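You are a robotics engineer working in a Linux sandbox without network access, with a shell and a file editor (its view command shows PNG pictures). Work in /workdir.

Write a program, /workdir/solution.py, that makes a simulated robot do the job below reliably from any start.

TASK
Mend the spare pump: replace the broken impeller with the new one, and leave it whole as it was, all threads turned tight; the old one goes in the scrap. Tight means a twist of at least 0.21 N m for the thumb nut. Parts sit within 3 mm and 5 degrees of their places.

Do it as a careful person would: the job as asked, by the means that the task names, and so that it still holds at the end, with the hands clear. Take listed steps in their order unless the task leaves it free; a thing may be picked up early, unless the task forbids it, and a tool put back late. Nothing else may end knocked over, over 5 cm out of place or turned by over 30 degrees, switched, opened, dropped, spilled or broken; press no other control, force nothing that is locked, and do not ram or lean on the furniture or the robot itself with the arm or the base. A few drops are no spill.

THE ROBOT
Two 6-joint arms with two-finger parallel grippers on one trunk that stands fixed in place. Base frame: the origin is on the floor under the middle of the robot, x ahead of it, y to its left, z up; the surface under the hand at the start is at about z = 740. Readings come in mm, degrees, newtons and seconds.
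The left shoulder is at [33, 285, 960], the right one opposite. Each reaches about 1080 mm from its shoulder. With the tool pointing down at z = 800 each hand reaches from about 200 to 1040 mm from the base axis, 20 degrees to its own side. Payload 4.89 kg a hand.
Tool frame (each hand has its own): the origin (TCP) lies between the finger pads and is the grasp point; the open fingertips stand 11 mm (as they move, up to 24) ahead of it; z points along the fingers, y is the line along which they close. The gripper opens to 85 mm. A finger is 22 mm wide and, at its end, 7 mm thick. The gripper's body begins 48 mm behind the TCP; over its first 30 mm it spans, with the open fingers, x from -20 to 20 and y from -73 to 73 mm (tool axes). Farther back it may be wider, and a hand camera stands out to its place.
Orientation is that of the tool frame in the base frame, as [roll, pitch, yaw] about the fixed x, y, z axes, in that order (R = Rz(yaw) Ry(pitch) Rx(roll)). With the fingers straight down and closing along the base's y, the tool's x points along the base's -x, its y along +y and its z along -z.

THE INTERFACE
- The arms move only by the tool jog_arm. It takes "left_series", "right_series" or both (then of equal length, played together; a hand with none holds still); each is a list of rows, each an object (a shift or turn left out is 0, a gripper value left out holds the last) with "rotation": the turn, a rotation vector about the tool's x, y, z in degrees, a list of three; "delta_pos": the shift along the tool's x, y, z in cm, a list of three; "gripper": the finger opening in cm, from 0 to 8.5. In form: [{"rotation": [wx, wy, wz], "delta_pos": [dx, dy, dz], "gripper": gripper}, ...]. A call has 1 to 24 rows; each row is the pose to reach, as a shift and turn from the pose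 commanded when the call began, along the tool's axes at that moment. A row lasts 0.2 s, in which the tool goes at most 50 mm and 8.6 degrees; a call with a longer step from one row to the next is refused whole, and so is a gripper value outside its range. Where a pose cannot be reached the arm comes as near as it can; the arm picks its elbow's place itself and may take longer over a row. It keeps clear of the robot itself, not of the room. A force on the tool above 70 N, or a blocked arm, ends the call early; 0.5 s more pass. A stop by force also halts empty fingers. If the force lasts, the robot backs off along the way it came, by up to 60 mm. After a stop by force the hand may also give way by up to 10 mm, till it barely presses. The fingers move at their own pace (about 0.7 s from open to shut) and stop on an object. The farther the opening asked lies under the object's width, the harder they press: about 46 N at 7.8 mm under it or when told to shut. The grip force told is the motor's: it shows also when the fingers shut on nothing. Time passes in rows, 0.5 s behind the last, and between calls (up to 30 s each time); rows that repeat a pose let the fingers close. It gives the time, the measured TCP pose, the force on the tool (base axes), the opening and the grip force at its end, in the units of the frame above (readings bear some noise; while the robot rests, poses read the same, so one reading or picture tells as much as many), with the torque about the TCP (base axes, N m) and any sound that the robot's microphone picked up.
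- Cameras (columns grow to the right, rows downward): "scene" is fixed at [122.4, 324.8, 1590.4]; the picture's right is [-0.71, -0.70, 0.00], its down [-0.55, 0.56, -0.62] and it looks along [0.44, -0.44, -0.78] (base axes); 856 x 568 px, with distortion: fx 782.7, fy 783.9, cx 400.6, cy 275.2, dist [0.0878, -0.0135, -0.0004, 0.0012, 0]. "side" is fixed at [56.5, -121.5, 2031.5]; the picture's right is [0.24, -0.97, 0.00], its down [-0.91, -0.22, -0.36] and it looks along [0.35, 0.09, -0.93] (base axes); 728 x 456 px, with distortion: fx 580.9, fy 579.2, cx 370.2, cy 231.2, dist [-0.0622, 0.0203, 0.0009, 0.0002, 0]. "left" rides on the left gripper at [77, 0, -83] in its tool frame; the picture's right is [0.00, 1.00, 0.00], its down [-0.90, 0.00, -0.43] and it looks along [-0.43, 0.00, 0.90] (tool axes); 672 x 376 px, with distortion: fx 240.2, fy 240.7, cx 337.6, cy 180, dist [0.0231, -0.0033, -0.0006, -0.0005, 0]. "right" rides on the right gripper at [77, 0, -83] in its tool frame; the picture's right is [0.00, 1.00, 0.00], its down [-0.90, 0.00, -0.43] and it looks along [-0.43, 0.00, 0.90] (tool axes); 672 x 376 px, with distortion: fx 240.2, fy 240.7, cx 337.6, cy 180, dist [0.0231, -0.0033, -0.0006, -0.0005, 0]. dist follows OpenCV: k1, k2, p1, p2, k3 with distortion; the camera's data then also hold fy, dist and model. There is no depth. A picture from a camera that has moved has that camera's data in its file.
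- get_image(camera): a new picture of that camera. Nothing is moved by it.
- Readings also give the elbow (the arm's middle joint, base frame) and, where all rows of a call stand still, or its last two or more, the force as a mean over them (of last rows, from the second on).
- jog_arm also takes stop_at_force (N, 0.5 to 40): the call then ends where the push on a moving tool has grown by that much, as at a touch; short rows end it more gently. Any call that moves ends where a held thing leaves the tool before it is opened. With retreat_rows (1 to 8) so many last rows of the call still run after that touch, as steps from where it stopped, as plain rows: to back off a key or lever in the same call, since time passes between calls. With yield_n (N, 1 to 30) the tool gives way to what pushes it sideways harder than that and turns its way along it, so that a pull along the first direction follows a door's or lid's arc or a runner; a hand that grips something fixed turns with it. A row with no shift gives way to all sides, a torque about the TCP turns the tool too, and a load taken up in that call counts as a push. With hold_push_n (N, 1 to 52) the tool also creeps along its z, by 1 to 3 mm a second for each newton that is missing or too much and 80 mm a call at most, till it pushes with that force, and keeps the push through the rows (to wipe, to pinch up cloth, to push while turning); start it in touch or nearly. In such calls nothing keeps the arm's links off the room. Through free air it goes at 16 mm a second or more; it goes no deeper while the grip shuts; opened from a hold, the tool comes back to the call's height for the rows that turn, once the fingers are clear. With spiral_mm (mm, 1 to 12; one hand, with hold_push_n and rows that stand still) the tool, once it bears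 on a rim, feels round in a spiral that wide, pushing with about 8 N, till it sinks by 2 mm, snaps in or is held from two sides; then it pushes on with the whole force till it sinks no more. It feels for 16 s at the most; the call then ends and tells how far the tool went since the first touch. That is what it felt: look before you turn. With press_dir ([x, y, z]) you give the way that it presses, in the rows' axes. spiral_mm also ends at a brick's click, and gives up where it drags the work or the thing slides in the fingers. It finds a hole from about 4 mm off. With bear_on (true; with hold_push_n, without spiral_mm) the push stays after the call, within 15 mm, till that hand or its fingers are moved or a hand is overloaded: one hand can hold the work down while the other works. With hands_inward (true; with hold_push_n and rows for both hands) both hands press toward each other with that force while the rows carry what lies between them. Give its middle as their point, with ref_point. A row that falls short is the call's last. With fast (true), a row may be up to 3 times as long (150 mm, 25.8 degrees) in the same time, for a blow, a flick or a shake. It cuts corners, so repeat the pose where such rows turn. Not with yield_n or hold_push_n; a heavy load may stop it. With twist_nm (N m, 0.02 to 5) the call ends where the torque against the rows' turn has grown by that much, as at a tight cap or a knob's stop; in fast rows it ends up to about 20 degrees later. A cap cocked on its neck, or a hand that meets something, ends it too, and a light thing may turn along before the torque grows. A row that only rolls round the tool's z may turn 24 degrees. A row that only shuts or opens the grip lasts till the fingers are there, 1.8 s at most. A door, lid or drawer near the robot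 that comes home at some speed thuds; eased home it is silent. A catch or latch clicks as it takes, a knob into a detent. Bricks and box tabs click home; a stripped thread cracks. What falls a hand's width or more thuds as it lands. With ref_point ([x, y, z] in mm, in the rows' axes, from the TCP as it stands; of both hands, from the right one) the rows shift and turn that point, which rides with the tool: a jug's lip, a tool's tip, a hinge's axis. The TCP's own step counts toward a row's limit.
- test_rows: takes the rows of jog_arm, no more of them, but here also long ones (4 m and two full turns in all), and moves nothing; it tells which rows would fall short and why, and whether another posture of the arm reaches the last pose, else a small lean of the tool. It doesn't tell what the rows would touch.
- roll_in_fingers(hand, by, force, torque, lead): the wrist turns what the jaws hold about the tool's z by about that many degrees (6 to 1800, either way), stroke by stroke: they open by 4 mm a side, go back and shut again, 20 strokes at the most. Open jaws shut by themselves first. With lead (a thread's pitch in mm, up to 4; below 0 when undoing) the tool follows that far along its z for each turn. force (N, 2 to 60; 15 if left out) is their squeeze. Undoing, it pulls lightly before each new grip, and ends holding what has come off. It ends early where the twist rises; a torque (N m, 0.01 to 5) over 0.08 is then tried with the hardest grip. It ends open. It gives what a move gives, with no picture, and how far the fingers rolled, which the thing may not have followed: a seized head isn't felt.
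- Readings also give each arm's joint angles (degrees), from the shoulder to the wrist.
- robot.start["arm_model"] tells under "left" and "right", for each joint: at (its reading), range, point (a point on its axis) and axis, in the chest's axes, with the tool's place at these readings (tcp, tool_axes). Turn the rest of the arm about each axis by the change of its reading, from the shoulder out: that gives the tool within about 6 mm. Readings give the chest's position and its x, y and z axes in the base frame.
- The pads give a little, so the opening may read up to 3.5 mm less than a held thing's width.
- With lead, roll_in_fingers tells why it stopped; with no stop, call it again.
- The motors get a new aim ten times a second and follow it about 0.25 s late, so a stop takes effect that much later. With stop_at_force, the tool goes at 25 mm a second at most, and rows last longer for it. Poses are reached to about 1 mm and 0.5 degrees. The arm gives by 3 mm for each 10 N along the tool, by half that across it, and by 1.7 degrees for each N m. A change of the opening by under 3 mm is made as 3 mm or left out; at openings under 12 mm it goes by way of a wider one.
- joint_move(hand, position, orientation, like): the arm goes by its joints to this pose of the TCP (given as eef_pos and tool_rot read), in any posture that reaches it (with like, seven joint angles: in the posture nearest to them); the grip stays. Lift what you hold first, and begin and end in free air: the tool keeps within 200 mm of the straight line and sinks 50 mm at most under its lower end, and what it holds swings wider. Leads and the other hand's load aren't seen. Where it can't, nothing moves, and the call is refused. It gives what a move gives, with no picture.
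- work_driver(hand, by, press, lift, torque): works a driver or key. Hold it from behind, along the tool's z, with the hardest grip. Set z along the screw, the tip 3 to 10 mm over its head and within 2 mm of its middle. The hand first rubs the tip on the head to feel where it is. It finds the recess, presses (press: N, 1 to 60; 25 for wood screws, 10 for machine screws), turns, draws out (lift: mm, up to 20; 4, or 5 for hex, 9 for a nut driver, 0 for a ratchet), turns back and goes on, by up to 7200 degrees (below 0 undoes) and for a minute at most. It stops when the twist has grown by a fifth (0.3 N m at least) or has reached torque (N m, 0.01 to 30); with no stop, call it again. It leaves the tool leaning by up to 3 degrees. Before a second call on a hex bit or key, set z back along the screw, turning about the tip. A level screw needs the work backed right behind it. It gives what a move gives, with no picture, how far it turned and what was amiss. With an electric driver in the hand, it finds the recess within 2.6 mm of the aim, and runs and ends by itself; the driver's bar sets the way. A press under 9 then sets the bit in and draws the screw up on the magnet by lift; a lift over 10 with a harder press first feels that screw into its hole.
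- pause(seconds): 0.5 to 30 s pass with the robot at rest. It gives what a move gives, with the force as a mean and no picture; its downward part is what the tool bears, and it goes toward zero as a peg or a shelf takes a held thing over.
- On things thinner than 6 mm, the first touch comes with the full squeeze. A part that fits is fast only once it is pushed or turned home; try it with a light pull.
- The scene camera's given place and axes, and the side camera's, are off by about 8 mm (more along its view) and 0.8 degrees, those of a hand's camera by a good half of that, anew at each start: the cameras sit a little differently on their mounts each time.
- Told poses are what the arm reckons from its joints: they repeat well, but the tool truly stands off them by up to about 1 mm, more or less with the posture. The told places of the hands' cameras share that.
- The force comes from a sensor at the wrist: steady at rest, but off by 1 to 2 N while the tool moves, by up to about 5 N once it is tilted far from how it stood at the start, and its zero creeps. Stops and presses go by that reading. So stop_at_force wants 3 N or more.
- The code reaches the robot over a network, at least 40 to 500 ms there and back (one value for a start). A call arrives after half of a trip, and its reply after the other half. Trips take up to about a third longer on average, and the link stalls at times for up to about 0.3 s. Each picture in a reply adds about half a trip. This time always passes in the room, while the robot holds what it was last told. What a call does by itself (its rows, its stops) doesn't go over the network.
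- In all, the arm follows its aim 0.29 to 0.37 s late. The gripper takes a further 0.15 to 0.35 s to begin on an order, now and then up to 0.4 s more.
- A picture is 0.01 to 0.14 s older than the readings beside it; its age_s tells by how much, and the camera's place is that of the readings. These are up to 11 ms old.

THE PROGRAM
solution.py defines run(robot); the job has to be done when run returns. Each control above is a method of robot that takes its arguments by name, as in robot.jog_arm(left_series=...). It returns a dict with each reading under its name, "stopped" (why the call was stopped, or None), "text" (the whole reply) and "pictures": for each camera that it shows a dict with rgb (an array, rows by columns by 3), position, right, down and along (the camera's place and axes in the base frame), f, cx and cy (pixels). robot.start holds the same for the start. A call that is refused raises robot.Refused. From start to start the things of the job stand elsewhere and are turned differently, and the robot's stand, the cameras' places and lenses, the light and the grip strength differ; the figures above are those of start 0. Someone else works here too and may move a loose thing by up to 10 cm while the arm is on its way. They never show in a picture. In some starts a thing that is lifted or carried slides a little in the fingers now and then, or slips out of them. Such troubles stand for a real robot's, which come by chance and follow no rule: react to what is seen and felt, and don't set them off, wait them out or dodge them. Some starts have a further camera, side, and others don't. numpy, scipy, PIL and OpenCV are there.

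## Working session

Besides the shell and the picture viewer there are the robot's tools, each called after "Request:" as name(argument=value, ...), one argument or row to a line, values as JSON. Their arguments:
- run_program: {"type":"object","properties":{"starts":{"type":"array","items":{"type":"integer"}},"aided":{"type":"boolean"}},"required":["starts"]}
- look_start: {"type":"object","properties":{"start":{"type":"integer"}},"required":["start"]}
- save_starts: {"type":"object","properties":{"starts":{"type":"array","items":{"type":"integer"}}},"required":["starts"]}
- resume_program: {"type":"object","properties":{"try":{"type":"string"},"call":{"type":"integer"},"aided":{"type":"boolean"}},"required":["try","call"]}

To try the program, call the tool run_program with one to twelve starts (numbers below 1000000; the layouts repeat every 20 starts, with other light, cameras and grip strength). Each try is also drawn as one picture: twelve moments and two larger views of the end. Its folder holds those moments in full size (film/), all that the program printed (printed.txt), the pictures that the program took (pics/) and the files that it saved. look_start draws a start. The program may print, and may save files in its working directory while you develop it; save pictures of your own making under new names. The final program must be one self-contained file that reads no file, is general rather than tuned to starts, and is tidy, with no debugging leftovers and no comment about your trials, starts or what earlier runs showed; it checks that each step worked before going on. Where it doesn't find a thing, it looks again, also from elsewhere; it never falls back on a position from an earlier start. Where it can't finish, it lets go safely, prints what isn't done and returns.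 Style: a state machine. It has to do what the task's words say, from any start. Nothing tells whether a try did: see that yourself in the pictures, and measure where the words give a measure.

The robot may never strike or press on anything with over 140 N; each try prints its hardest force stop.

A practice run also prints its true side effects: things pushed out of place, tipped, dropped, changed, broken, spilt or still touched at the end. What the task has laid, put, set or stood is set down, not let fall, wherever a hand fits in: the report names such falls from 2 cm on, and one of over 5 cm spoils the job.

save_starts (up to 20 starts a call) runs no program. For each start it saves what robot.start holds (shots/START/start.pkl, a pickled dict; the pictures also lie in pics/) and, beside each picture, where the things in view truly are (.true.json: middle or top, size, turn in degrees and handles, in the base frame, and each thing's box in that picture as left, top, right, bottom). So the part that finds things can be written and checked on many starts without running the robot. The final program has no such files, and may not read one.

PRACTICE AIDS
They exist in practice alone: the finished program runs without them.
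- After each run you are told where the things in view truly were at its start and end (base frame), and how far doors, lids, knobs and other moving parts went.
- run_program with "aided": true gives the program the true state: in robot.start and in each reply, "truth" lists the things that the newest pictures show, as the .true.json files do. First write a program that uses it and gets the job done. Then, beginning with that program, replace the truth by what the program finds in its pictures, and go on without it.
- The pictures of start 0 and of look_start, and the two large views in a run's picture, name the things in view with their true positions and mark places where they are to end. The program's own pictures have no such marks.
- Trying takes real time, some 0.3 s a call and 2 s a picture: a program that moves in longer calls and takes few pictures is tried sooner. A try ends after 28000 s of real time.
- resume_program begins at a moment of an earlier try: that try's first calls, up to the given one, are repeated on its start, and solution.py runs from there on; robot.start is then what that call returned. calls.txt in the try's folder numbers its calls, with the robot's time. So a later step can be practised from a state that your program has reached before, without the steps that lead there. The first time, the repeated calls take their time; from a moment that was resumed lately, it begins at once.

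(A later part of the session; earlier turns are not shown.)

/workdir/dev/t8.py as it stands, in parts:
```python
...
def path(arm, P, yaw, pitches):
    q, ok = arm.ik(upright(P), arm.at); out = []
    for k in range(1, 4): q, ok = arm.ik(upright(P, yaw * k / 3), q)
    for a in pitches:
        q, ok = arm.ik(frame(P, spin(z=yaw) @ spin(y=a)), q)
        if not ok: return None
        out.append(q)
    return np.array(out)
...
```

Request:
run_program(
  starts=[200,202,203,205,207,209,214,215,216,217,218,219],
)

```text
start 200: the program ran to its end; ended at 783 s after 392 calls; force stops 0; side effects: none; picture: runs/037_start200/film.png
truly, at the start (base frame, mm): new impeller middle [575.0, 165.0, 754.0], turned 178.0 degrees; pump cover middle [520.0, 10.0, 890.0], turned -90.0 degrees; intake strainer middle [520.0, 10.0, 897.0], turned -90.0 degrees; thumb nut middle [520.0, 66.0, 907.0], turned -90.0 degrees; thumb nut middle [520.0, -46.0, 907.0], turned -90.0 degrees; scrap top [525.0, -182.0, 744.0], turned -107.0 degrees; scrap tray middle [525.0, -182.0, 752.0], turned -107.0 degrees; leaflet middle [760.0, -80.0, 873.0], turned -89.0 degrees; red two-by-two brick middle [541.0, -299.0, 752.0], turned 91.0 degrees; black round brick middle [536.0, -354.0, 752.0], turned 87.0 degrees; white two-by-two building plate middle [426.0, -303.0, 745.0], turned 91.0 degrees; yellow two-by-ten building plate middle [483.0, -367.0, 745.0], turned -88.0 degrees; black round brick middle [425.0, -361.0, 752.0], turned 85.0 degrees; green two-by-four brick middle [368.0, -318.0, 752.0], turned -89.0 degrees
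truly, at the end (base frame, mm): new impeller middle [520.0, 10.0, 876.0], turned 178.0 degrees; pump cover middle [520.0, 10.0, 890.0], turned -90.0 degrees; intake strainer middle [521.0, 10.0, 897.0], turned -90.0 degrees; thumb nut middle [520.0, 66.0, 907.0], turned -129.0 degrees; thumb nut middle [520.0, -46.0, 907.0], turned -131.0 degrees; broken impeller middle [523.0, -181.0, 758.0], turned -90.0 degrees; scrap top [525.0, -182.0, 744.0], turned -107.0 degrees; leaflet middle [760.0, -80.0, 873.0], turned -89.0 degrees; scrap tray middle [525.0, -182.0, 752.0], turned -107.0 degrees; grey base plate middle [451.0, -623.0, 745.0], turned 90.0 degrees; red two-by-two brick middle [541.0, -299.0, 752.0], turned 91.0 degrees; white two-by-two building plate middle [426.0, -303.0, 745.0], turned 91.0 degrees; white two-by-three brick middle [367.0, -443.0, 752.0], turned -87.0 degrees
left thumb nut: laid aside
right thumb nut: laid aside
strainer: laid aside
cover: laid aside
broken impeller: put in the scrap
new impeller: fitted
cover: fitted
strainer: fitted
right thumb nut: fitted
left thumb nut: fitted
The right thumb nut has borne 0.35 N m.
right thumb nut: turned tight
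The left thumb nut has borne 0.34 N m.
left thumb nut: turned tight
broken impeller: put in the scrap
The pump is mended, and the broken impeller is in the scrap.

start 202: the program ran to its end; ended at 968 s after 445 calls; force stops 0; side effects: none; picture: runs/037_start202/film.png
truly, at the start (base frame, mm): new impeller middle [311.0, 188.0, 754.0], turned 123.0 degrees; pump cover middle [420.0, 10.0, 890.0], turned -90.0 degrees; intake strainer middle [420.0, 10.0, 897.0], turned -90.0 degrees; thumb nut middle [420.0, 66.0, 907.0], turned -90.0 degrees; thumb nut middle [420.0, -46.0, 907.0], turned -90.0 degrees; scrap top [484.0, -189.0, 744.0], turned -92.0 degrees; leaflet middle [666.0, -134.0, 873.0], turned -89.0 degrees; red two-by-two brick middle [441.0, -299.0, 752.0], turned 91.0 degrees; scrap tray middle [484.0, -189.0, 752.0], turned -92.0 degrees
truly, at the end (base frame, mm): new impeller middle [420.0, 10.0, 876.0], turned 96.0 degrees; pump cover middle [420.0, 10.0, 890.0], turned -90.0 degrees; intake strainer middle [420.0, 10.0, 897.0], turned -90.0 degrees; thumb nut middle [420.0, 66.0, 907.0], turned -131.0 degrees; thumb nut middle [420.0, -46.0, 907.0], turned -133.0 degrees; broken impeller middle [483.0, -187.0, 758.0], turned -83.0 degrees; scrap top [484.0, -189.0, 744.0], turned -92.0 degrees; scrap tray middle [484.0, -189.0, 752.0], turned -92.0 degrees; leaflet middle [666.0, -134.0, 873.0], turned -89.0 degrees; grey base plate middle [351.0, -623.0, 745.0], turned 90.0 degrees; leaflet middle [674.0, -685.0, 873.0], turned -90.0 degrees; red two-by-two brick middle [441.0, -299.0, 752.0], turned 91.0 degrees; white two-by-two building plate middle [326.0, -303.0, 745.0], turned 91.0 degrees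; yellow two-by-two brick middle [445.0, -461.0, 752.0], turned -89.0 degrees
left thumb nut: laid aside
right thumb nut: laid aside
strainer: laid aside
Setback: the part left the fingers.
cover: laid aside
broken impeller: put in the scrap
Setback: the part left the fingers.
new impeller: fitted
cover: fitted
strainer: fitted
right thumb nut: fitted
left thumb nut: fitted
The right thumb nut has borne 0.37 N m.
right thumb nut: turned tight
The left thumb nut has borne 0.39 N m.
left thumb nut: turned tight
broken impeller: put in the scrap
The pump is mended, and the broken impeller is in the scrap.

start 203: the program ran to its end; ended at 984 s after 452 calls; force stops 0; side effects: none; picture: runs/037_start203/film.png
truly, at the start (base frame, mm): new impeller middle [483.0, 197.0, 754.0], turned 68.0 degrees; pump cover middle [420.0, 10.0, 890.0], turned -90.0 degrees; intake strainer middle [420.0, 10.0, 897.0], turned -90.0 degrees; thumb nut middle [420.0, 66.0, 907.0], turned -90.0 degrees; thumb nut middle [420.0, -46.0, 907.0], turned -90.0 degrees; scrap top [380.0, -199.0, 744.0], turned -86.0 degrees; leaflet middle [658.0, -209.0, 873.0], turned -88.0 degrees; red two-by-two brick middle [441.0, -299.0, 752.0], turned 91.0 degrees; black round brick middle [436.0, -354.0, 752.0], turned 87.0 degrees; scrap tray middle [380.0, -199.0, 752.0], turned -86.0 degrees; black two-by-two brick middle [443.0, -405.0, 752.0], turned 92.0 degrees; yellow two-by-ten building plate middle [383.0, -367.0, 745.0], turned -88.0 degrees; white two-by-two building plate middle [326.0, -303.0, 745.0], turned 91.0 degrees; black round brick middle [325.0, -361.0, 752.0], turned 85.0 degrees; yellow two-by-two brick middle [445.0, -462.0, 752.0],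 turned -89.0 degrees; green two-by-four brick middle [268.0, -318.0, 752.0], turned -89.0 degrees
truly, at the end (base frame, mm): new impeller middle [420.0, 10.0, 876.0], turned 68.0 degrees; pump cover middle [421.0, 10.0, 890.0], turned -90.0 degrees; intake strainer middle [420.0, 10.0, 897.0], turned -90.0 degrees; thumb nut middle [420.0, 66.0, 907.0], turned -34.0 degrees; thumb nut middle [420.0, -46.0, 907.0], turned -131.0 degrees; broken impeller middle [379.0, -197.0, 758.0], turned -91.0 degrees; scrap top [380.0, -199.0, 744.0], turned -86.0 degrees; scrap tray middle [380.0, -199.0, 752.0], turned -86.0 degrees; grey base plate middle [351.0, -623.0, 745.0], turned 90.0 degrees; leaflet middle [658.0, -209.0, 873.0], turned -88.0 degrees; leaflet middle [674.0, -685.0, 873.0], turned -90.0 degrees; red two-by-two brick middle [441.0, -299.0, 752.0], turned 91.0 degrees; white two-by-two building plate middle [326.0, -303.0, 745.0], turned 91.0 degrees; yellow two-by-two brick middle [445.0, -462.0, 752.0], turned -89.0 degrees
left thumb nut: laid aside
right thumb nut: laid aside
strainer: laid aside
cover: laid aside
broken impeller: put in the scrap
new impeller: fitted
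cover: fitted
strainer: fitted
right thumb nut: fitted
Setback: the left thumb nut is not where it was.
left thumb nut: fitted
The right thumb nut has borne 0.36 N m.
right thumb nut: turned tight
The left thumb nut has borne 0.34 N m.
left thumb nut: turned tight
broken impeller: put in the scrap
The pump is mended, and the broken impeller is in the scrap.

start 205: the program ran to its end; ended at 841 s after 395 calls; force stops 0; side effects: none; picture: runs/037_start205/film.png
truly, at the start (base frame, mm): new impeller middle [498.0, 176.0, 754.0], turned -32.0 degrees; pump cover middle [420.0, 10.0, 890.0], turned -90.0 degrees; intake strainer middle [420.0, 10.0, 897.0], turned -90.0 degrees; thumb nut middle [420.0, 66.0, 907.0], turned -90.0 degrees; thumb nut middle [420.0, -46.0, 907.0], turned -90.0 degrees; scrap top [433.0, -192.0, 744.0], turned -96.0 degrees; leaflet middle [654.0, -128.0, 873.0], turned -90.0 degrees; scrap tray middle [433.0, -192.0, 752.0], turned -96.0 degrees; red two-by-two brick middle [441.0, -299.0, 752.0], turned 91.0 degrees; black round brick middle [436.0, -354.0, 752.0], turned 87.0 degrees; black two-by-two brick middle [443.0, -405.0, 752.0], turned 92.0 degrees; yellow two-by-ten building plate middle [383.0, -367.0, 745.0], turned -88.0 degrees; white two-by-two building plate middle [326.0, -303.0, 745.0], turned 91.0 degrees; black round brick middle [325.0, -361.0, 752.0], turned 85.0 degrees; yellow two-by-two brick middle [445.0, -462.0, 752.0], turned -89.0 degrees
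truly, at the end (base frame, mm): new impeller middle [420.0, 10.0, 876.0], turned -31.0 degrees; pump cover middle [420.0, 10.0, 890.0], turned -90.0 degrees; intake strainer middle [420.0, 11.0, 897.0], turned -90.0 degrees; thumb nut middle [420.0, 66.0, 907.0], turned -130.0 degrees; thumb nut middle [420.0, -46.0, 907.0], turned -133.0 degrees; broken impeller middle [432.0, -189.0, 758.0], turned -90.0 degrees; scrap top [433.0, -192.0, 744.0], turned -96.0 degrees; leaflet middle [654.0, -128.0, 873.0], turned -90.0 degrees; scrap tray middle [433.0, -192.0, 752.0], turned -96.0 degrees; grey base plate middle [351.0, -623.0, 745.0], turned 90.0 degrees; leaflet middle [674.0, -685.0, 873.0], turned -90.0 degrees; red two-by-two brick middle [441.0, -299.0, 752.0], turned 91.0 degrees; white two-by-two building plate middle [326.0, -303.0, 745.0], turned 91.0 degrees; yellow two-by-two brick middle [445.0, -462.0, 752.0], turned -89.0 degrees
left thumb nut: laid aside
right thumb nut: laid aside
strainer: laid aside
cover: laid aside
broken impeller: put in the scrap
new impeller: fitted
cover: fitted
strainer: fitted
right thumb nut: fitted
left thumb nut: fitted
The right thumb nut has borne 0.37 N m.
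right thumb nut: turned tight
The left thumb nut has borne 0.39 N m.
left thumb nut: turned tight
broken impeller: put in the scrap
The pump is mended, and the broken impeller is in the scrap.

start 207: the program ran to its end; ended at 915 s after 392 calls; force stops 0; side effects: none; picture: runs/037_start207/film.png
truly, at the start (base frame, mm): new impeller middle [417.0, 152.0, 754.0], turned 136.0 degrees; pump cover middle [420.0, -40.0, 890.0], turned -90.0 degrees; intake strainer middle [420.0, -40.0, 897.0], turned -90.0 degrees; thumb nut middle [420.0, 16.0, 907.0], turned -90.0 degrees; thumb nut middle [420.0, -96.0, 907.0], turned -90.0 degrees; scrap top [438.0, -224.0, 744.0], turned -169.0 degrees; leaflet middle [655.0, -141.0, 873.0], turned -90.0 degrees; leaflet middle [886.0, -345.0, 873.0], turned 90.0 degrees; red two-by-two brick middle [441.0, -349.0, 752.0], turned 91.0 degrees; black round brick middle [437.0, -404.0, 752.0], turned 87.0 degrees; black two-by-two brick middle [443.0, -455.0, 752.0], turned 92.0 degrees; scrap tray middle [438.0, -224.0, 752.0], turned -169.0 degrees; yellow two-by-two brick middle [445.0, -511.0, 752.0], turned -89.0 degrees; yellow two-by-ten building plate middle [384.0, -417.0, 745.0], turned -88.0 degrees
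truly, at the end (base frame, mm): new impeller middle [420.0, -40.0, 876.0], turned 136.0 degrees; pump cover middle [420.0, -39.0, 890.0], turned -90.0 degrees; intake strainer middle [421.0, -40.0, 897.0], turned -90.0 degrees; thumb nut middle [420.0, 16.0, 907.0], turned -140.0 degrees; thumb nut middle [420.0, -96.0, 907.0], turned -133.0 degrees; broken impeller middle [437.0, -221.0, 758.0], turned -90.0 degrees; scrap top [438.0, -224.0, 744.0], turned -169.0 degrees; leaflet middle [655.0, -141.0, 873.0], turned -90.0 degrees; scrap tray middle [438.0, -224.0, 752.0], turned -169.0 degrees; grey base plate middle [351.0, -673.0, 745.0], turned 90.0 degrees; yellow two-by-two brick middle [445.0, -511.0, 752.0], turned -89.0 degrees; leaflet middle [674.0, -735.0, 873.0], turned -90.0 degrees; red two-by-two brick middle [441.0, -349.0, 752.0], turned 91.0 degrees; white two-by-three brick middle [267.0, -493.0, 752.0], turned -87.0 degrees; white two-by-two building plate middle [326.0, -353.0, 745.0], turned 91.0 degrees; blue two-by-two sloped brick middle [325.0, -469.0, 752.0], turned -89.0 degrees
Setback: the part left the fingers.
left thumb nut: laid aside
right thumb nut: laid aside
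strainer: laid aside
cover: laid aside
broken impeller: put in the scrap
new impeller: fitted
cover: fitted
strainer: fitted
right thumb nut: fitted
left thumb nut: fitted
The right thumb nut has borne 0.35 N m.
right thumb nut: turned tight
The left thumb nut has borne 0.38 N m.
left thumb nut: turned tight
broken impeller: put in the scrap
The pump is mended, and the broken impeller is in the scrap.

start 209: the program ran to its end; ended at 864 s after 394 calls; force stops 0; side effects: none; picture: runs/037_start209/film.png
truly, at the start (base frame, mm): new impeller middle [481.0, 158.0, 754.0], turned 134.0 degrees; pump cover middle [420.0, 10.0, 890.0], turned -90.0 degrees; intake strainer middle [420.0, 10.0, 897.0], turned -90.0 degrees; thumb nut middle [420.0, 66.0, 907.0], turned -90.0 degrees; thumb nut middle [420.0, -46.0, 907.0], turned -90.0 degrees; scrap top [437.0, -183.0, 744.0], turned -100.0 degrees; leaflet middle [671.0, -118.0, 873.0], turned -89.0 degrees; scrap tray middle [437.0, -183.0, 752.0], turned -100.0 degrees; red two-by-two brick middle [441.0, -299.0, 752.0], turned 91.0 degrees; black round brick middle [436.0, -354.0, 752.0], turned 87.0 degrees; black two-by-two brick middle [443.0, -405.0, 752.0], turned 92.0 degrees; yellow two-by-ten building plate middle [383.0, -367.0, 745.0], turned -88.0 degrees; white two-by-two building plate middle [326.0, -303.0, 745.0], turned 91.0 degrees
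truly, at the end (base frame, mm): new impeller middle [420.0, 10.0, 876.0], turned 116.0 degrees; pump cover middle [420.0, 10.0, 890.0], turned -89.0 degrees; intake strainer middle [420.0, 10.0, 897.0], turned -90.0 degrees; thumb nut middle [420.0, 66.0, 907.0], turned -127.0 degrees; thumb nut middle [420.0, -46.0, 907.0], turned -135.0 degrees; broken impeller middle [436.0, -179.0, 758.0], turned -89.0 degrees; scrap top [437.0, -183.0, 744.0], turned -100.0 degrees; scrap tray middle [437.0, -183.0, 752.0], turned -100.0 degrees; leaflet middle [671.0, -118.0, 873.0], turned -89.0 degrees; grey base plate middle [351.0, -623.0, 745.0], turned 90.0 degrees; leaflet middle [674.0, -685.0, 873.0], turned -90.0 degrees; red two-by-two brick middle [441.0, -299.0, 752.0], turned 91.0 degrees; white two-by-two building plate middle [326.0, -303.0, 745.0], turned 91.0 degrees; yellow two-by-two brick middle [445.0, -462.0, 752.0], turned -89.0 degrees
left thumb nut: laid aside
right thumb nut: laid aside
strainer: laid aside
cover: laid aside
broken impeller: put in the scrap
new impeller: fitted
cover: fitted
strainer: fitted
right thumb nut: fitted
left thumb nut: fitted
The right thumb nut has borne 0.38 N m.
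right thumb nut: turned tight
The left thumb nut has borne 0.36 N m.
left thumb nut: turned tight
broken impeller: put in the scrap
The pump is mended, and the broken impeller is in the scrap.

start 214: the program ran to its end; ended at 913 s after 414 calls; force stops 0; side effects: none; picture: runs/037_start214/film.png
truly, at the start (base frame, mm): new impeller middle [475.0, 193.0, 754.0], turned 9.0 degrees; pump cover middle [420.0, 10.0, 890.0], turned -90.0 degrees; intake strainer middle [420.0, 10.0, 897.0], turned -90.0 degrees; thumb nut middle [420.0, 66.0, 907.0], turned -90.0 degrees; thumb nut middle [420.0, -46.0, 907.0], turned -90.0 degrees; scrap top [378.0, -176.0, 744.0], turned -90.0 degrees; leaflet middle [665.0, -66.0, 873.0], turned -89.0 degrees; leaflet middle [886.0, -295.0, 873.0], turned 90.0 degrees; red two-by-two brick middle [441.0, -299.0, 752.0], turned 91.0 degrees; black round brick middle [436.0, -354.0, 752.0], turned 87.0 degrees; scrap tray middle [378.0, -176.0, 752.0], turned -90.0 degrees; black two-by-two brick middle [443.0, -405.0, 752.0], turned 92.0 degrees
truly, at the end (base frame, mm): new impeller middle [420.0, 10.0, 876.0], turned 10.0 degrees; pump cover middle [420.0, 10.0, 890.0], turned -90.0 degrees; intake strainer middle [420.0, 10.0, 897.0], turned -90.0 degrees; thumb nut middle [420.0, 66.0, 907.0], turned -132.0 degrees; thumb nut middle [420.0, -46.0, 907.0], turned -151.0 degrees; broken impeller middle [378.0, -173.0, 758.0], turned -90.0 degrees; scrap top [378.0, -176.0, 744.0], turned -90.0 degrees; leaflet middle [665.0, -66.0, 873.0], turned -89.0 degrees; scrap tray middle [378.0, -176.0, 752.0], turned -90.0 degrees; grey base plate middle [351.0, -623.0, 745.0], turned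 90.0 degrees; leaflet middle [674.0, -685.0, 873.0], turned -90.0 degrees; red two-by-two brick middle [441.0, -299.0, 752.0], turned 91.0 degrees; white two-by-two building plate middle [326.0, -303.0, 745.0], turned 91.0 degrees; yellow two-by-two brick middle [445.0, -462.0, 752.0], turned -89.0 degrees
left thumb nut: laid aside
right thumb nut: laid aside
strainer: laid aside
cover: laid aside
broken impeller: put in the scrap
new impeller: fitted
cover: fitted
strainer: fitted
Setback: the part left the fingers.
right thumb nut: fitted
left thumb nut: fitted
The right thumb nut has borne 0.38 N m.
right thumb nut: turned tight
The left thumb nut has borne 0.37 N m.
left thumb nut: turned tight
broken impeller: put in the scrap
The pump is mended, and the broken impeller is in the scrap.

start 215: the program ran to its end; ended at 927 s after 391 calls; force stops 0; side effects: none; picture: runs/037_start215/film.png
truly, at the start (base frame, mm): new impeller middle [500.0, 185.0, 754.0], turned -158.0 degrees; pump cover middle [420.0, 10.0, 890.0], turned -90.0 degrees; intake strainer middle [420.0, 10.0, 897.0], turned -90.0 degrees; thumb nut middle [420.0, 66.0, 907.0], turned -90.0 degrees; thumb nut middle [420.0, -46.0, 907.0], turned -90.0 degrees; scrap top [471.0, -167.0, 744.0], turned -80.0 degrees; leaflet middle [674.0, -110.0, 873.0], turned -90.0 degrees; scrap tray middle [471.0, -167.0, 752.0], turned -80.0 degrees; red two-by-two brick middle [441.0, -299.0, 752.0], turned 91.0 degrees; black round brick middle [436.0, -354.0, 752.0], turned 87.0 degrees
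truly, at the end (base frame, mm): new impeller middle [420.0, 10.0, 876.0], turned -158.0 degrees; pump cover middle [420.0, 10.0, 890.0], turned -90.0 degrees; intake strainer middle [420.0, 10.0, 897.0], turned -90.0 degrees; thumb nut middle [420.0, 66.0, 907.0], turned -126.0 degrees; thumb nut middle [420.0, -46.0, 907.0], turned -129.0 degrees; broken impeller middle [470.0, -165.0, 758.0], turned -90.0 degrees; scrap top [471.0, -167.0, 744.0], turned -80.0 degrees; scrap tray middle [471.0, -167.0, 752.0], turned -80.0 degrees; leaflet middle [674.0, -110.0, 873.0], turned -90.0 degrees; grey base plate middle [351.0, -623.0, 745.0], turned 90.0 degrees; leaflet middle [674.0, -685.0, 873.0], turned -90.0 degrees; red two-by-two brick middle [441.0, -299.0, 752.0], turned 91.0 degrees; white two-by-two building plate middle [326.0, -303.0, 745.0], turned 91.0 degrees; yellow two-by-two brick middle [445.0, -462.0, 752.0], turned -89.0 degrees
left thumb nut: laid aside
right thumb nut: laid aside
strainer: laid aside
cover: laid aside
broken impeller: put in the scrap
new impeller: fitted
cover: fitted
strainer: fitted
right thumb nut: fitted
left thumb nut: fitted
The right thumb nut has borne 0.36 N m.
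right thumb nut: turned tight
The left thumb nut has borne 0.34 N m.
left thumb nut: turned tight
broken impeller: put in the scrap
The pump is mended, and the broken impeller is in the scrap.

start 216: the program ran to its end; ended at 806 s after 402 calls; force stops 0; side effects: none; picture: runs/037_start216/film.png
truly, at the start (base frame, mm): new impeller middle [527.0, 120.0, 754.0], turned 81.0 degrees; pump cover middle [470.0, -40.0, 890.0], turned -90.0 degrees; intake strainer middle [470.0, -40.0, 897.0], turned -90.0 degrees; thumb nut middle [470.0, 16.0, 907.0], turned -90.0 degrees; thumb nut middle [470.0, -96.0, 907.0], turned -90.0 degrees; scrap top [522.0, -253.0, 744.0], turned -85.0 degrees; leaflet middle [715.0, -219.0, 873.0], turned -89.0 degrees; red two-by-two brick middle [491.0, -349.0, 752.0], turned 91.0 degrees; scrap tray middle [522.0, -253.0, 752.0], turned -85.0 degrees; black round brick middle [486.0, -404.0, 752.0], turned 87.0 degrees
truly, at the end (base frame, mm): new impeller middle [470.0, -40.0, 876.0], turned 81.0 degrees; pump cover middle [470.0, -39.0, 890.0], turned -90.0 degrees; intake strainer middle [471.0, -40.0, 897.0], turned -90.0 degrees; thumb nut middle [470.0, 16.0, 907.0], turned -128.0 degrees; thumb nut middle [470.0, -96.0, 907.0], turned -132.0 degrees; broken impeller middle [521.0, -252.0, 758.0], turned -90.0 degrees; scrap top [522.0, -253.0, 744.0], turned -85.0 degrees; scrap tray middle [522.0, -253.0, 752.0], turned -85.0 degrees; grey base plate middle [401.0, -673.0, 745.0], turned 90.0 degrees; leaflet middle [715.0, -219.0, 873.0], turned -89.0 degrees; red two-by-two brick middle [491.0, -349.0, 752.0], turned 91.0 degrees; white two-by-three brick middle [317.0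, -493.0, 752.0], turned -87.0 degrees; yellow two-by-two brick middle [495.0, -512.0, 752.0], turned -89.0 degrees; white two-by-two building plate middle [376.0, -353.0, 745.0], turned 91.0 degrees; blue two-by-two sloped brick middle [375.0, -469.0, 752.0], turned -89.0 degrees
left thumb nut: laid aside
right thumb nut: laid aside
strainer: laid aside
cover: laid aside
broken impeller: put in the scrap
new impeller: fitted
cover: fitted
Setback: the strainer is not where it was.
strainer: fitted
right thumb nut: fitted
left thumb nut: fitted
The right thumb nut has borne 0.36 N m.
right thumb nut: turned tight
The left thumb nut has borne 0.36 N m.
left thumb nut: turned tight
broken impeller: put in the scrap
The pump is mended, and the broken impeller is in the scrap.

start 217: the program ran to its end; ended at 810 s after 393 calls; force stops 0; side effects: none; picture: runs/037_start217/film.png
truly, at the start (base frame, mm): new impeller middle [480.0, 185.0, 754.0], turned -109.0 degrees; pump cover middle [420.0, 10.0, 890.0], turned -90.0 degrees; intake strainer middle [420.0, 10.0, 897.0], turned -90.0 degrees; thumb nut middle [420.0, 66.0, 907.0], turned -90.0 degrees; thumb nut middle [420.0, -46.0, 907.0], turned -90.0 degrees; scrap top [467.0, -193.0, 744.0], turned -82.0 degrees; leaflet middle [668.0, -54.0, 873.0], turned -92.0 degrees; red two-by-two brick middle [441.0, -299.0, 752.0], turned 91.0 degrees; scrap tray middle [467.0, -193.0, 752.0], turned -82.0 degrees; black round brick middle [436.0, -354.0, 752.0], turned 87.0 degrees; black two-by-two brick middle [443.0, -405.0, 752.0], turned 92.0 degrees; yellow two-by-ten building plate middle [383.0, -367.0, 745.0], turned -88.0 degrees; yellow two-by-two brick middle [445.0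, -462.0, 752.0], turned -89.0 degrees
truly, at the end (base frame, mm): new impeller middle [420.0, 10.0, 876.0], turned -110.0 degrees; pump cover middle [420.0, 10.0, 890.0], turned -90.0 degrees; intake strainer middle [420.0, 10.0, 897.0], turned -90.0 degrees; thumb nut middle [420.0, 66.0, 907.0], turned -128.0 degrees; thumb nut middle [420.0, -46.0, 907.0], turned -132.0 degrees; broken impeller middle [466.0, -192.0, 758.0], turned -90.0 degrees; scrap top [467.0, -193.0, 744.0], turned -82.0 degrees; leaflet middle [668.0, -54.0, 873.0], turned -92.0 degrees; scrap tray middle [467.0, -193.0, 752.0], turned -82.0 degrees; grey base plate middle [351.0, -623.0, 745.0], turned 90.0 degrees; leaflet middle [674.0, -685.0, 873.0], turned -90.0 degrees; red two-by-two brick middle [441.0, -299.0, 752.0], turned 91.0 degrees; white two-by-two building plate middle [326.0, -303.0, 745.0], turned 91.0 degrees; yellow two-by-two brick middle [445.0, -462.0, 752.0], turned -89.0 degrees
left thumb nut: laid aside
right thumb nut: laid aside
strainer: laid aside
cover: laid aside
broken impeller: put in the scrap
new impeller: fitted
cover: fitted
strainer: fitted
right thumb nut: fitted
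left thumb nut: fitted
The right thumb nut has borne 0.37 N m.
right thumb nut: turned tight
The left thumb nut has borne 0.40 N m.
left thumb nut: turned tight
broken impeller: put in the scrap
The pump is mended, and the broken impeller is in the scrap.

start 218: the program ran to its end; ended at 878 s after 401 calls; force stops 0; side effects: none; picture: runs/037_start218/film.png
truly, at the start (base frame, mm): new impeller middle [594.0, 169.0, 754.0], turned -92.0 degrees; pump cover middle [420.0, 10.0, 890.0], turned -90.0 degrees; intake strainer middle [420.0, 10.0, 897.0], turned -90.0 degrees; thumb nut middle [420.0, 66.0, 907.0], turned -90.0 degrees; thumb nut middle [420.0, -46.0, 907.0], turned -90.0 degrees; scrap top [476.0, -177.0, 744.0], turned -72.0 degrees; leaflet middle [670.0, -124.0, 873.0], turned -89.0 degrees; red two-by-two brick middle [441.0, -299.0, 752.0], turned 91.0 degrees; scrap tray middle [476.0, -177.0, 752.0], turned -72.0 degrees; black round brick middle [436.0, -354.0, 752.0], turned 87.0 degrees; black two-by-two brick middle [443.0, -405.0, 752.0], turned 92.0 degrees; yellow two-by-ten building plate middle [383.0, -367.0, 745.0], turned -88.0 degrees; white two-by-two building plate middle [326.0, -303.0, 745.0], turned 91.0 degrees; black round brick middle [325.0, -361.0, 752.0], turned 85.0 degrees; yellow two-by-two brick middle [445.0, -462.0, 752.0], turned -89.0 degrees
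truly, at the end (base frame, mm): new impeller middle [420.0, 10.0, 876.0], turned -96.0 degrees; pump cover middle [420.0, 10.0, 890.0], turned -90.0 degrees; intake strainer middle [420.0, 10.0, 897.0], turned -90.0 degrees; thumb nut middle [420.0, 66.0, 907.0], turned -129.0 degrees; thumb nut middle [420.0, -46.0, 907.0], turned -128.0 degrees; broken impeller middle [476.0, -176.0, 758.0], turned -90.0 degrees; scrap top [476.0, -177.0, 744.0], turned -72.0 degrees; scrap tray middle [476.0, -177.0, 752.0], turned -72.0 degrees; leaflet middle [670.0, -124.0, 873.0], turned -89.0 degrees; grey base plate middle [351.0, -623.0, 745.0], turned 90.0 degrees; leaflet middle [674.0, -685.0, 873.0], turned -90.0 degrees; red two-by-two brick middle [441.0, -299.0, 752.0], turned 91.0 degrees; white two-by-two building plate middle [326.0, -303.0, 745.0], turned 91.0 degrees; yellow two-by-two brick middle [445.0, -462.0, 752.0], turned -89.0 degrees
left thumb nut: laid aside
right thumb nut: laid aside
strainer: laid aside
cover: laid aside
broken impeller: put in the scrap
new impeller: fitted
cover: fitted
strainer: fitted
right thumb nut: fitted
left thumb nut: fitted
The right thumb nut has borne 0.36 N m.
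right thumb nut: turned tight
The left thumb nut has borne 0.36 N m.
left thumb nut: turned tight
broken impeller: put in the scrap
The pump is mended, and the broken impeller is in the scrap.

start 219: the program ran to its end; ended at 905 s after 396 calls; force stops 0; side effects: none; picture: runs/037_start219/film.png
truly, at the start (base frame, mm): new impeller middle [452.0, 183.0, 754.0], turned -133.0 degrees; pump cover middle [420.0, 10.0, 890.0], turned -90.0 degrees; intake strainer middle [420.0, 10.0, 897.0], turned -90.0 degrees; thumb nut middle [420.0, 66.0, 907.0], turned -90.0 degrees; thumb nut middle [420.0, -46.0, 907.0], turned -90.0 degrees; scrap top [424.0, -183.0, 744.0], turned -93.0 degrees; leaflet middle [660.0, -120.0, 873.0], turned -93.0 degrees; scrap tray middle [424.0, -183.0, 752.0], turned -93.0 degrees; red two-by-two brick middle [441.0, -299.0, 752.0], turned 91.0 degrees; black round brick middle [436.0, -354.0, 752.0], turned 87.0 degrees
truly, at the end (base frame, mm): new impeller middle [420.0, 10.0, 876.0], turned -128.0 degrees; pump cover middle [420.0, 10.0, 890.0], turned -90.0 degrees; intake strainer middle [420.0, 10.0, 897.0], turned -90.0 degrees; thumb nut middle [420.0, 66.0, 907.0], turned -132.0 degrees; thumb nut middle [420.0, -46.0, 907.0], turned -133.0 degrees; broken impeller middle [423.0, -182.0, 758.0], turned -90.0 degrees; scrap top [424.0, -183.0, 744.0], turned -93.0 degrees; scrap tray middle [424.0, -183.0, 752.0], turned -93.0 degrees; leaflet middle [660.0, -120.0, 873.0], turned -93.0 degrees; grey base plate middle [351.0, -623.0, 745.0], turned 90.0 degrees; leaflet middle [674.0, -685.0, 873.0], turned -90.0 degrees; red two-by-two brick middle [441.0, -299.0, 752.0],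 turned 91.0 degrees; white two-by-two building plate middle [326.0, -303.0, 745.0], turned 91.0 degrees; yellow two-by-two brick middle [445.0, -462.0, 752.0], turned -89.0 degrees
left thumb nut: laid aside
right thumb nut: laid aside
strainer: laid aside
cover: laid aside
broken impeller: put in the scrap
new impeller: fitted
cover: fitted
strainer: fitted
right thumb nut: fitted
left thumb nut: fitted
The right thumb nut has borne 0.37 N m.
right thumb nut: turned tight
The left thumb nut has borne 0.34 N m.
left thumb nut: turned tight
broken impeller: put in the scrap
The pump is mended, and the broken impeller is in the scrap.
```

```bash
cd /workdir; cmp solution.py runs/037_start219/solution.py && echo identical; cp solution.py old/final_037.py; grep -c Setback runs/037_*/printed.txt | grep -v ':0'; python3 - <<'E'
from PIL import Image, ImageDraw
import glob, os
im = Image.new('RGB', (4 * 400, 3 * 260))
for i, d in enumerate(sorted(glob.glob('runs/037_start*'))):
    f = sorted(glob.glob(d + '/pics/*_left.png'), key=lambda f: int(os.path.basename(f).split('_')[0]))[-1]
    a = Image.open(f).convert('RGB').crop((90, 0, 490, 260)); ImageDraw.Draw(a).text((4, 4), d[-3:], fill=(255, 255, 0))
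    im.paste(a, (i % 4 * 400, i // 4 * 260))
im.save('v/end037.png')
E
```

```text
identical
runs/037_start202/printed.txt:2
runs/037_start203/printed.txt:1
runs/037_start207/printed.txt:1
runs/037_start214/printed.txt:1
runs/037_start216/printed.txt:1
```

View /workdir/v/end037.png

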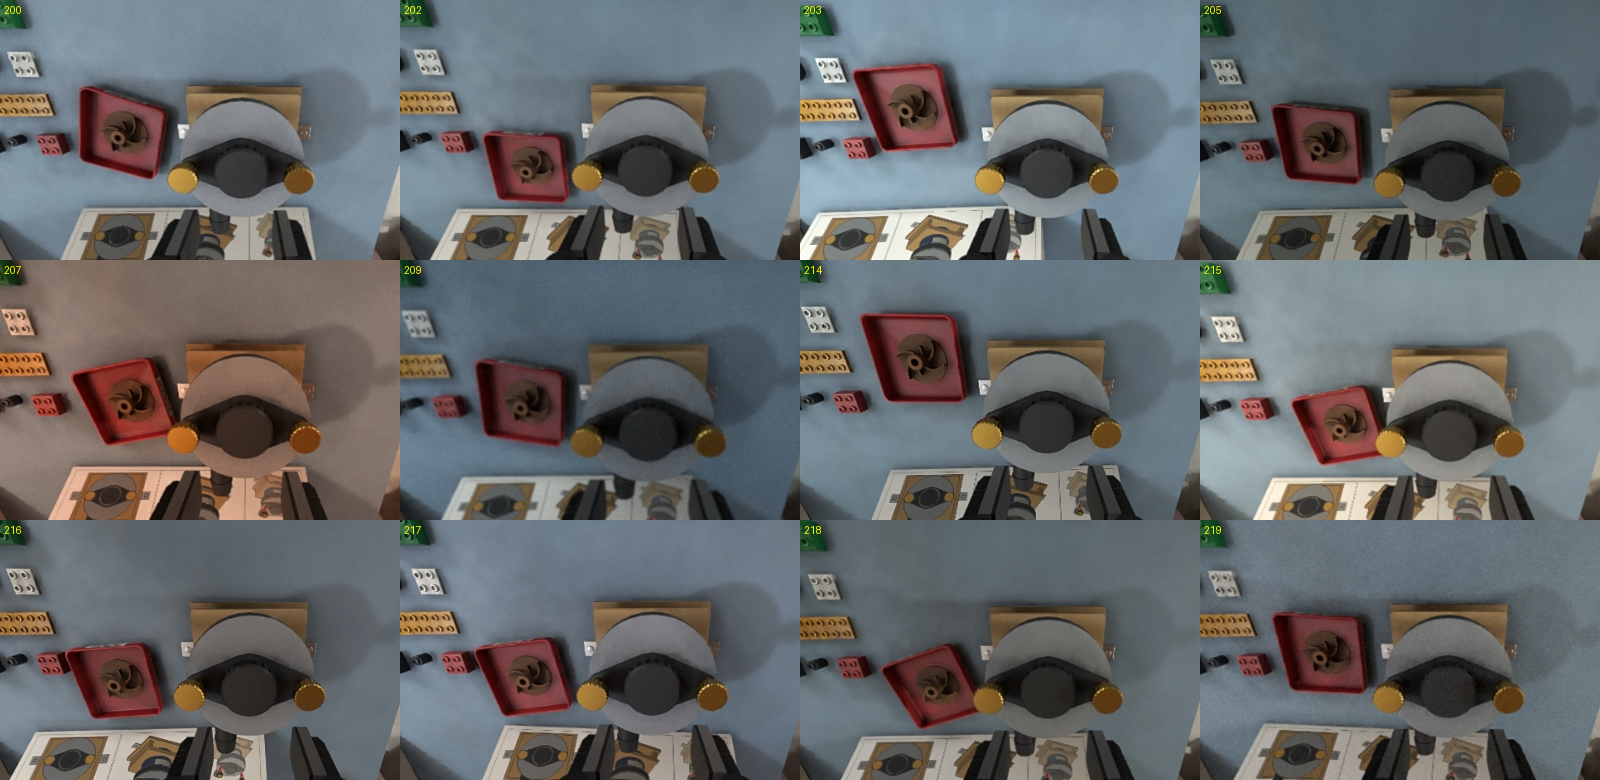

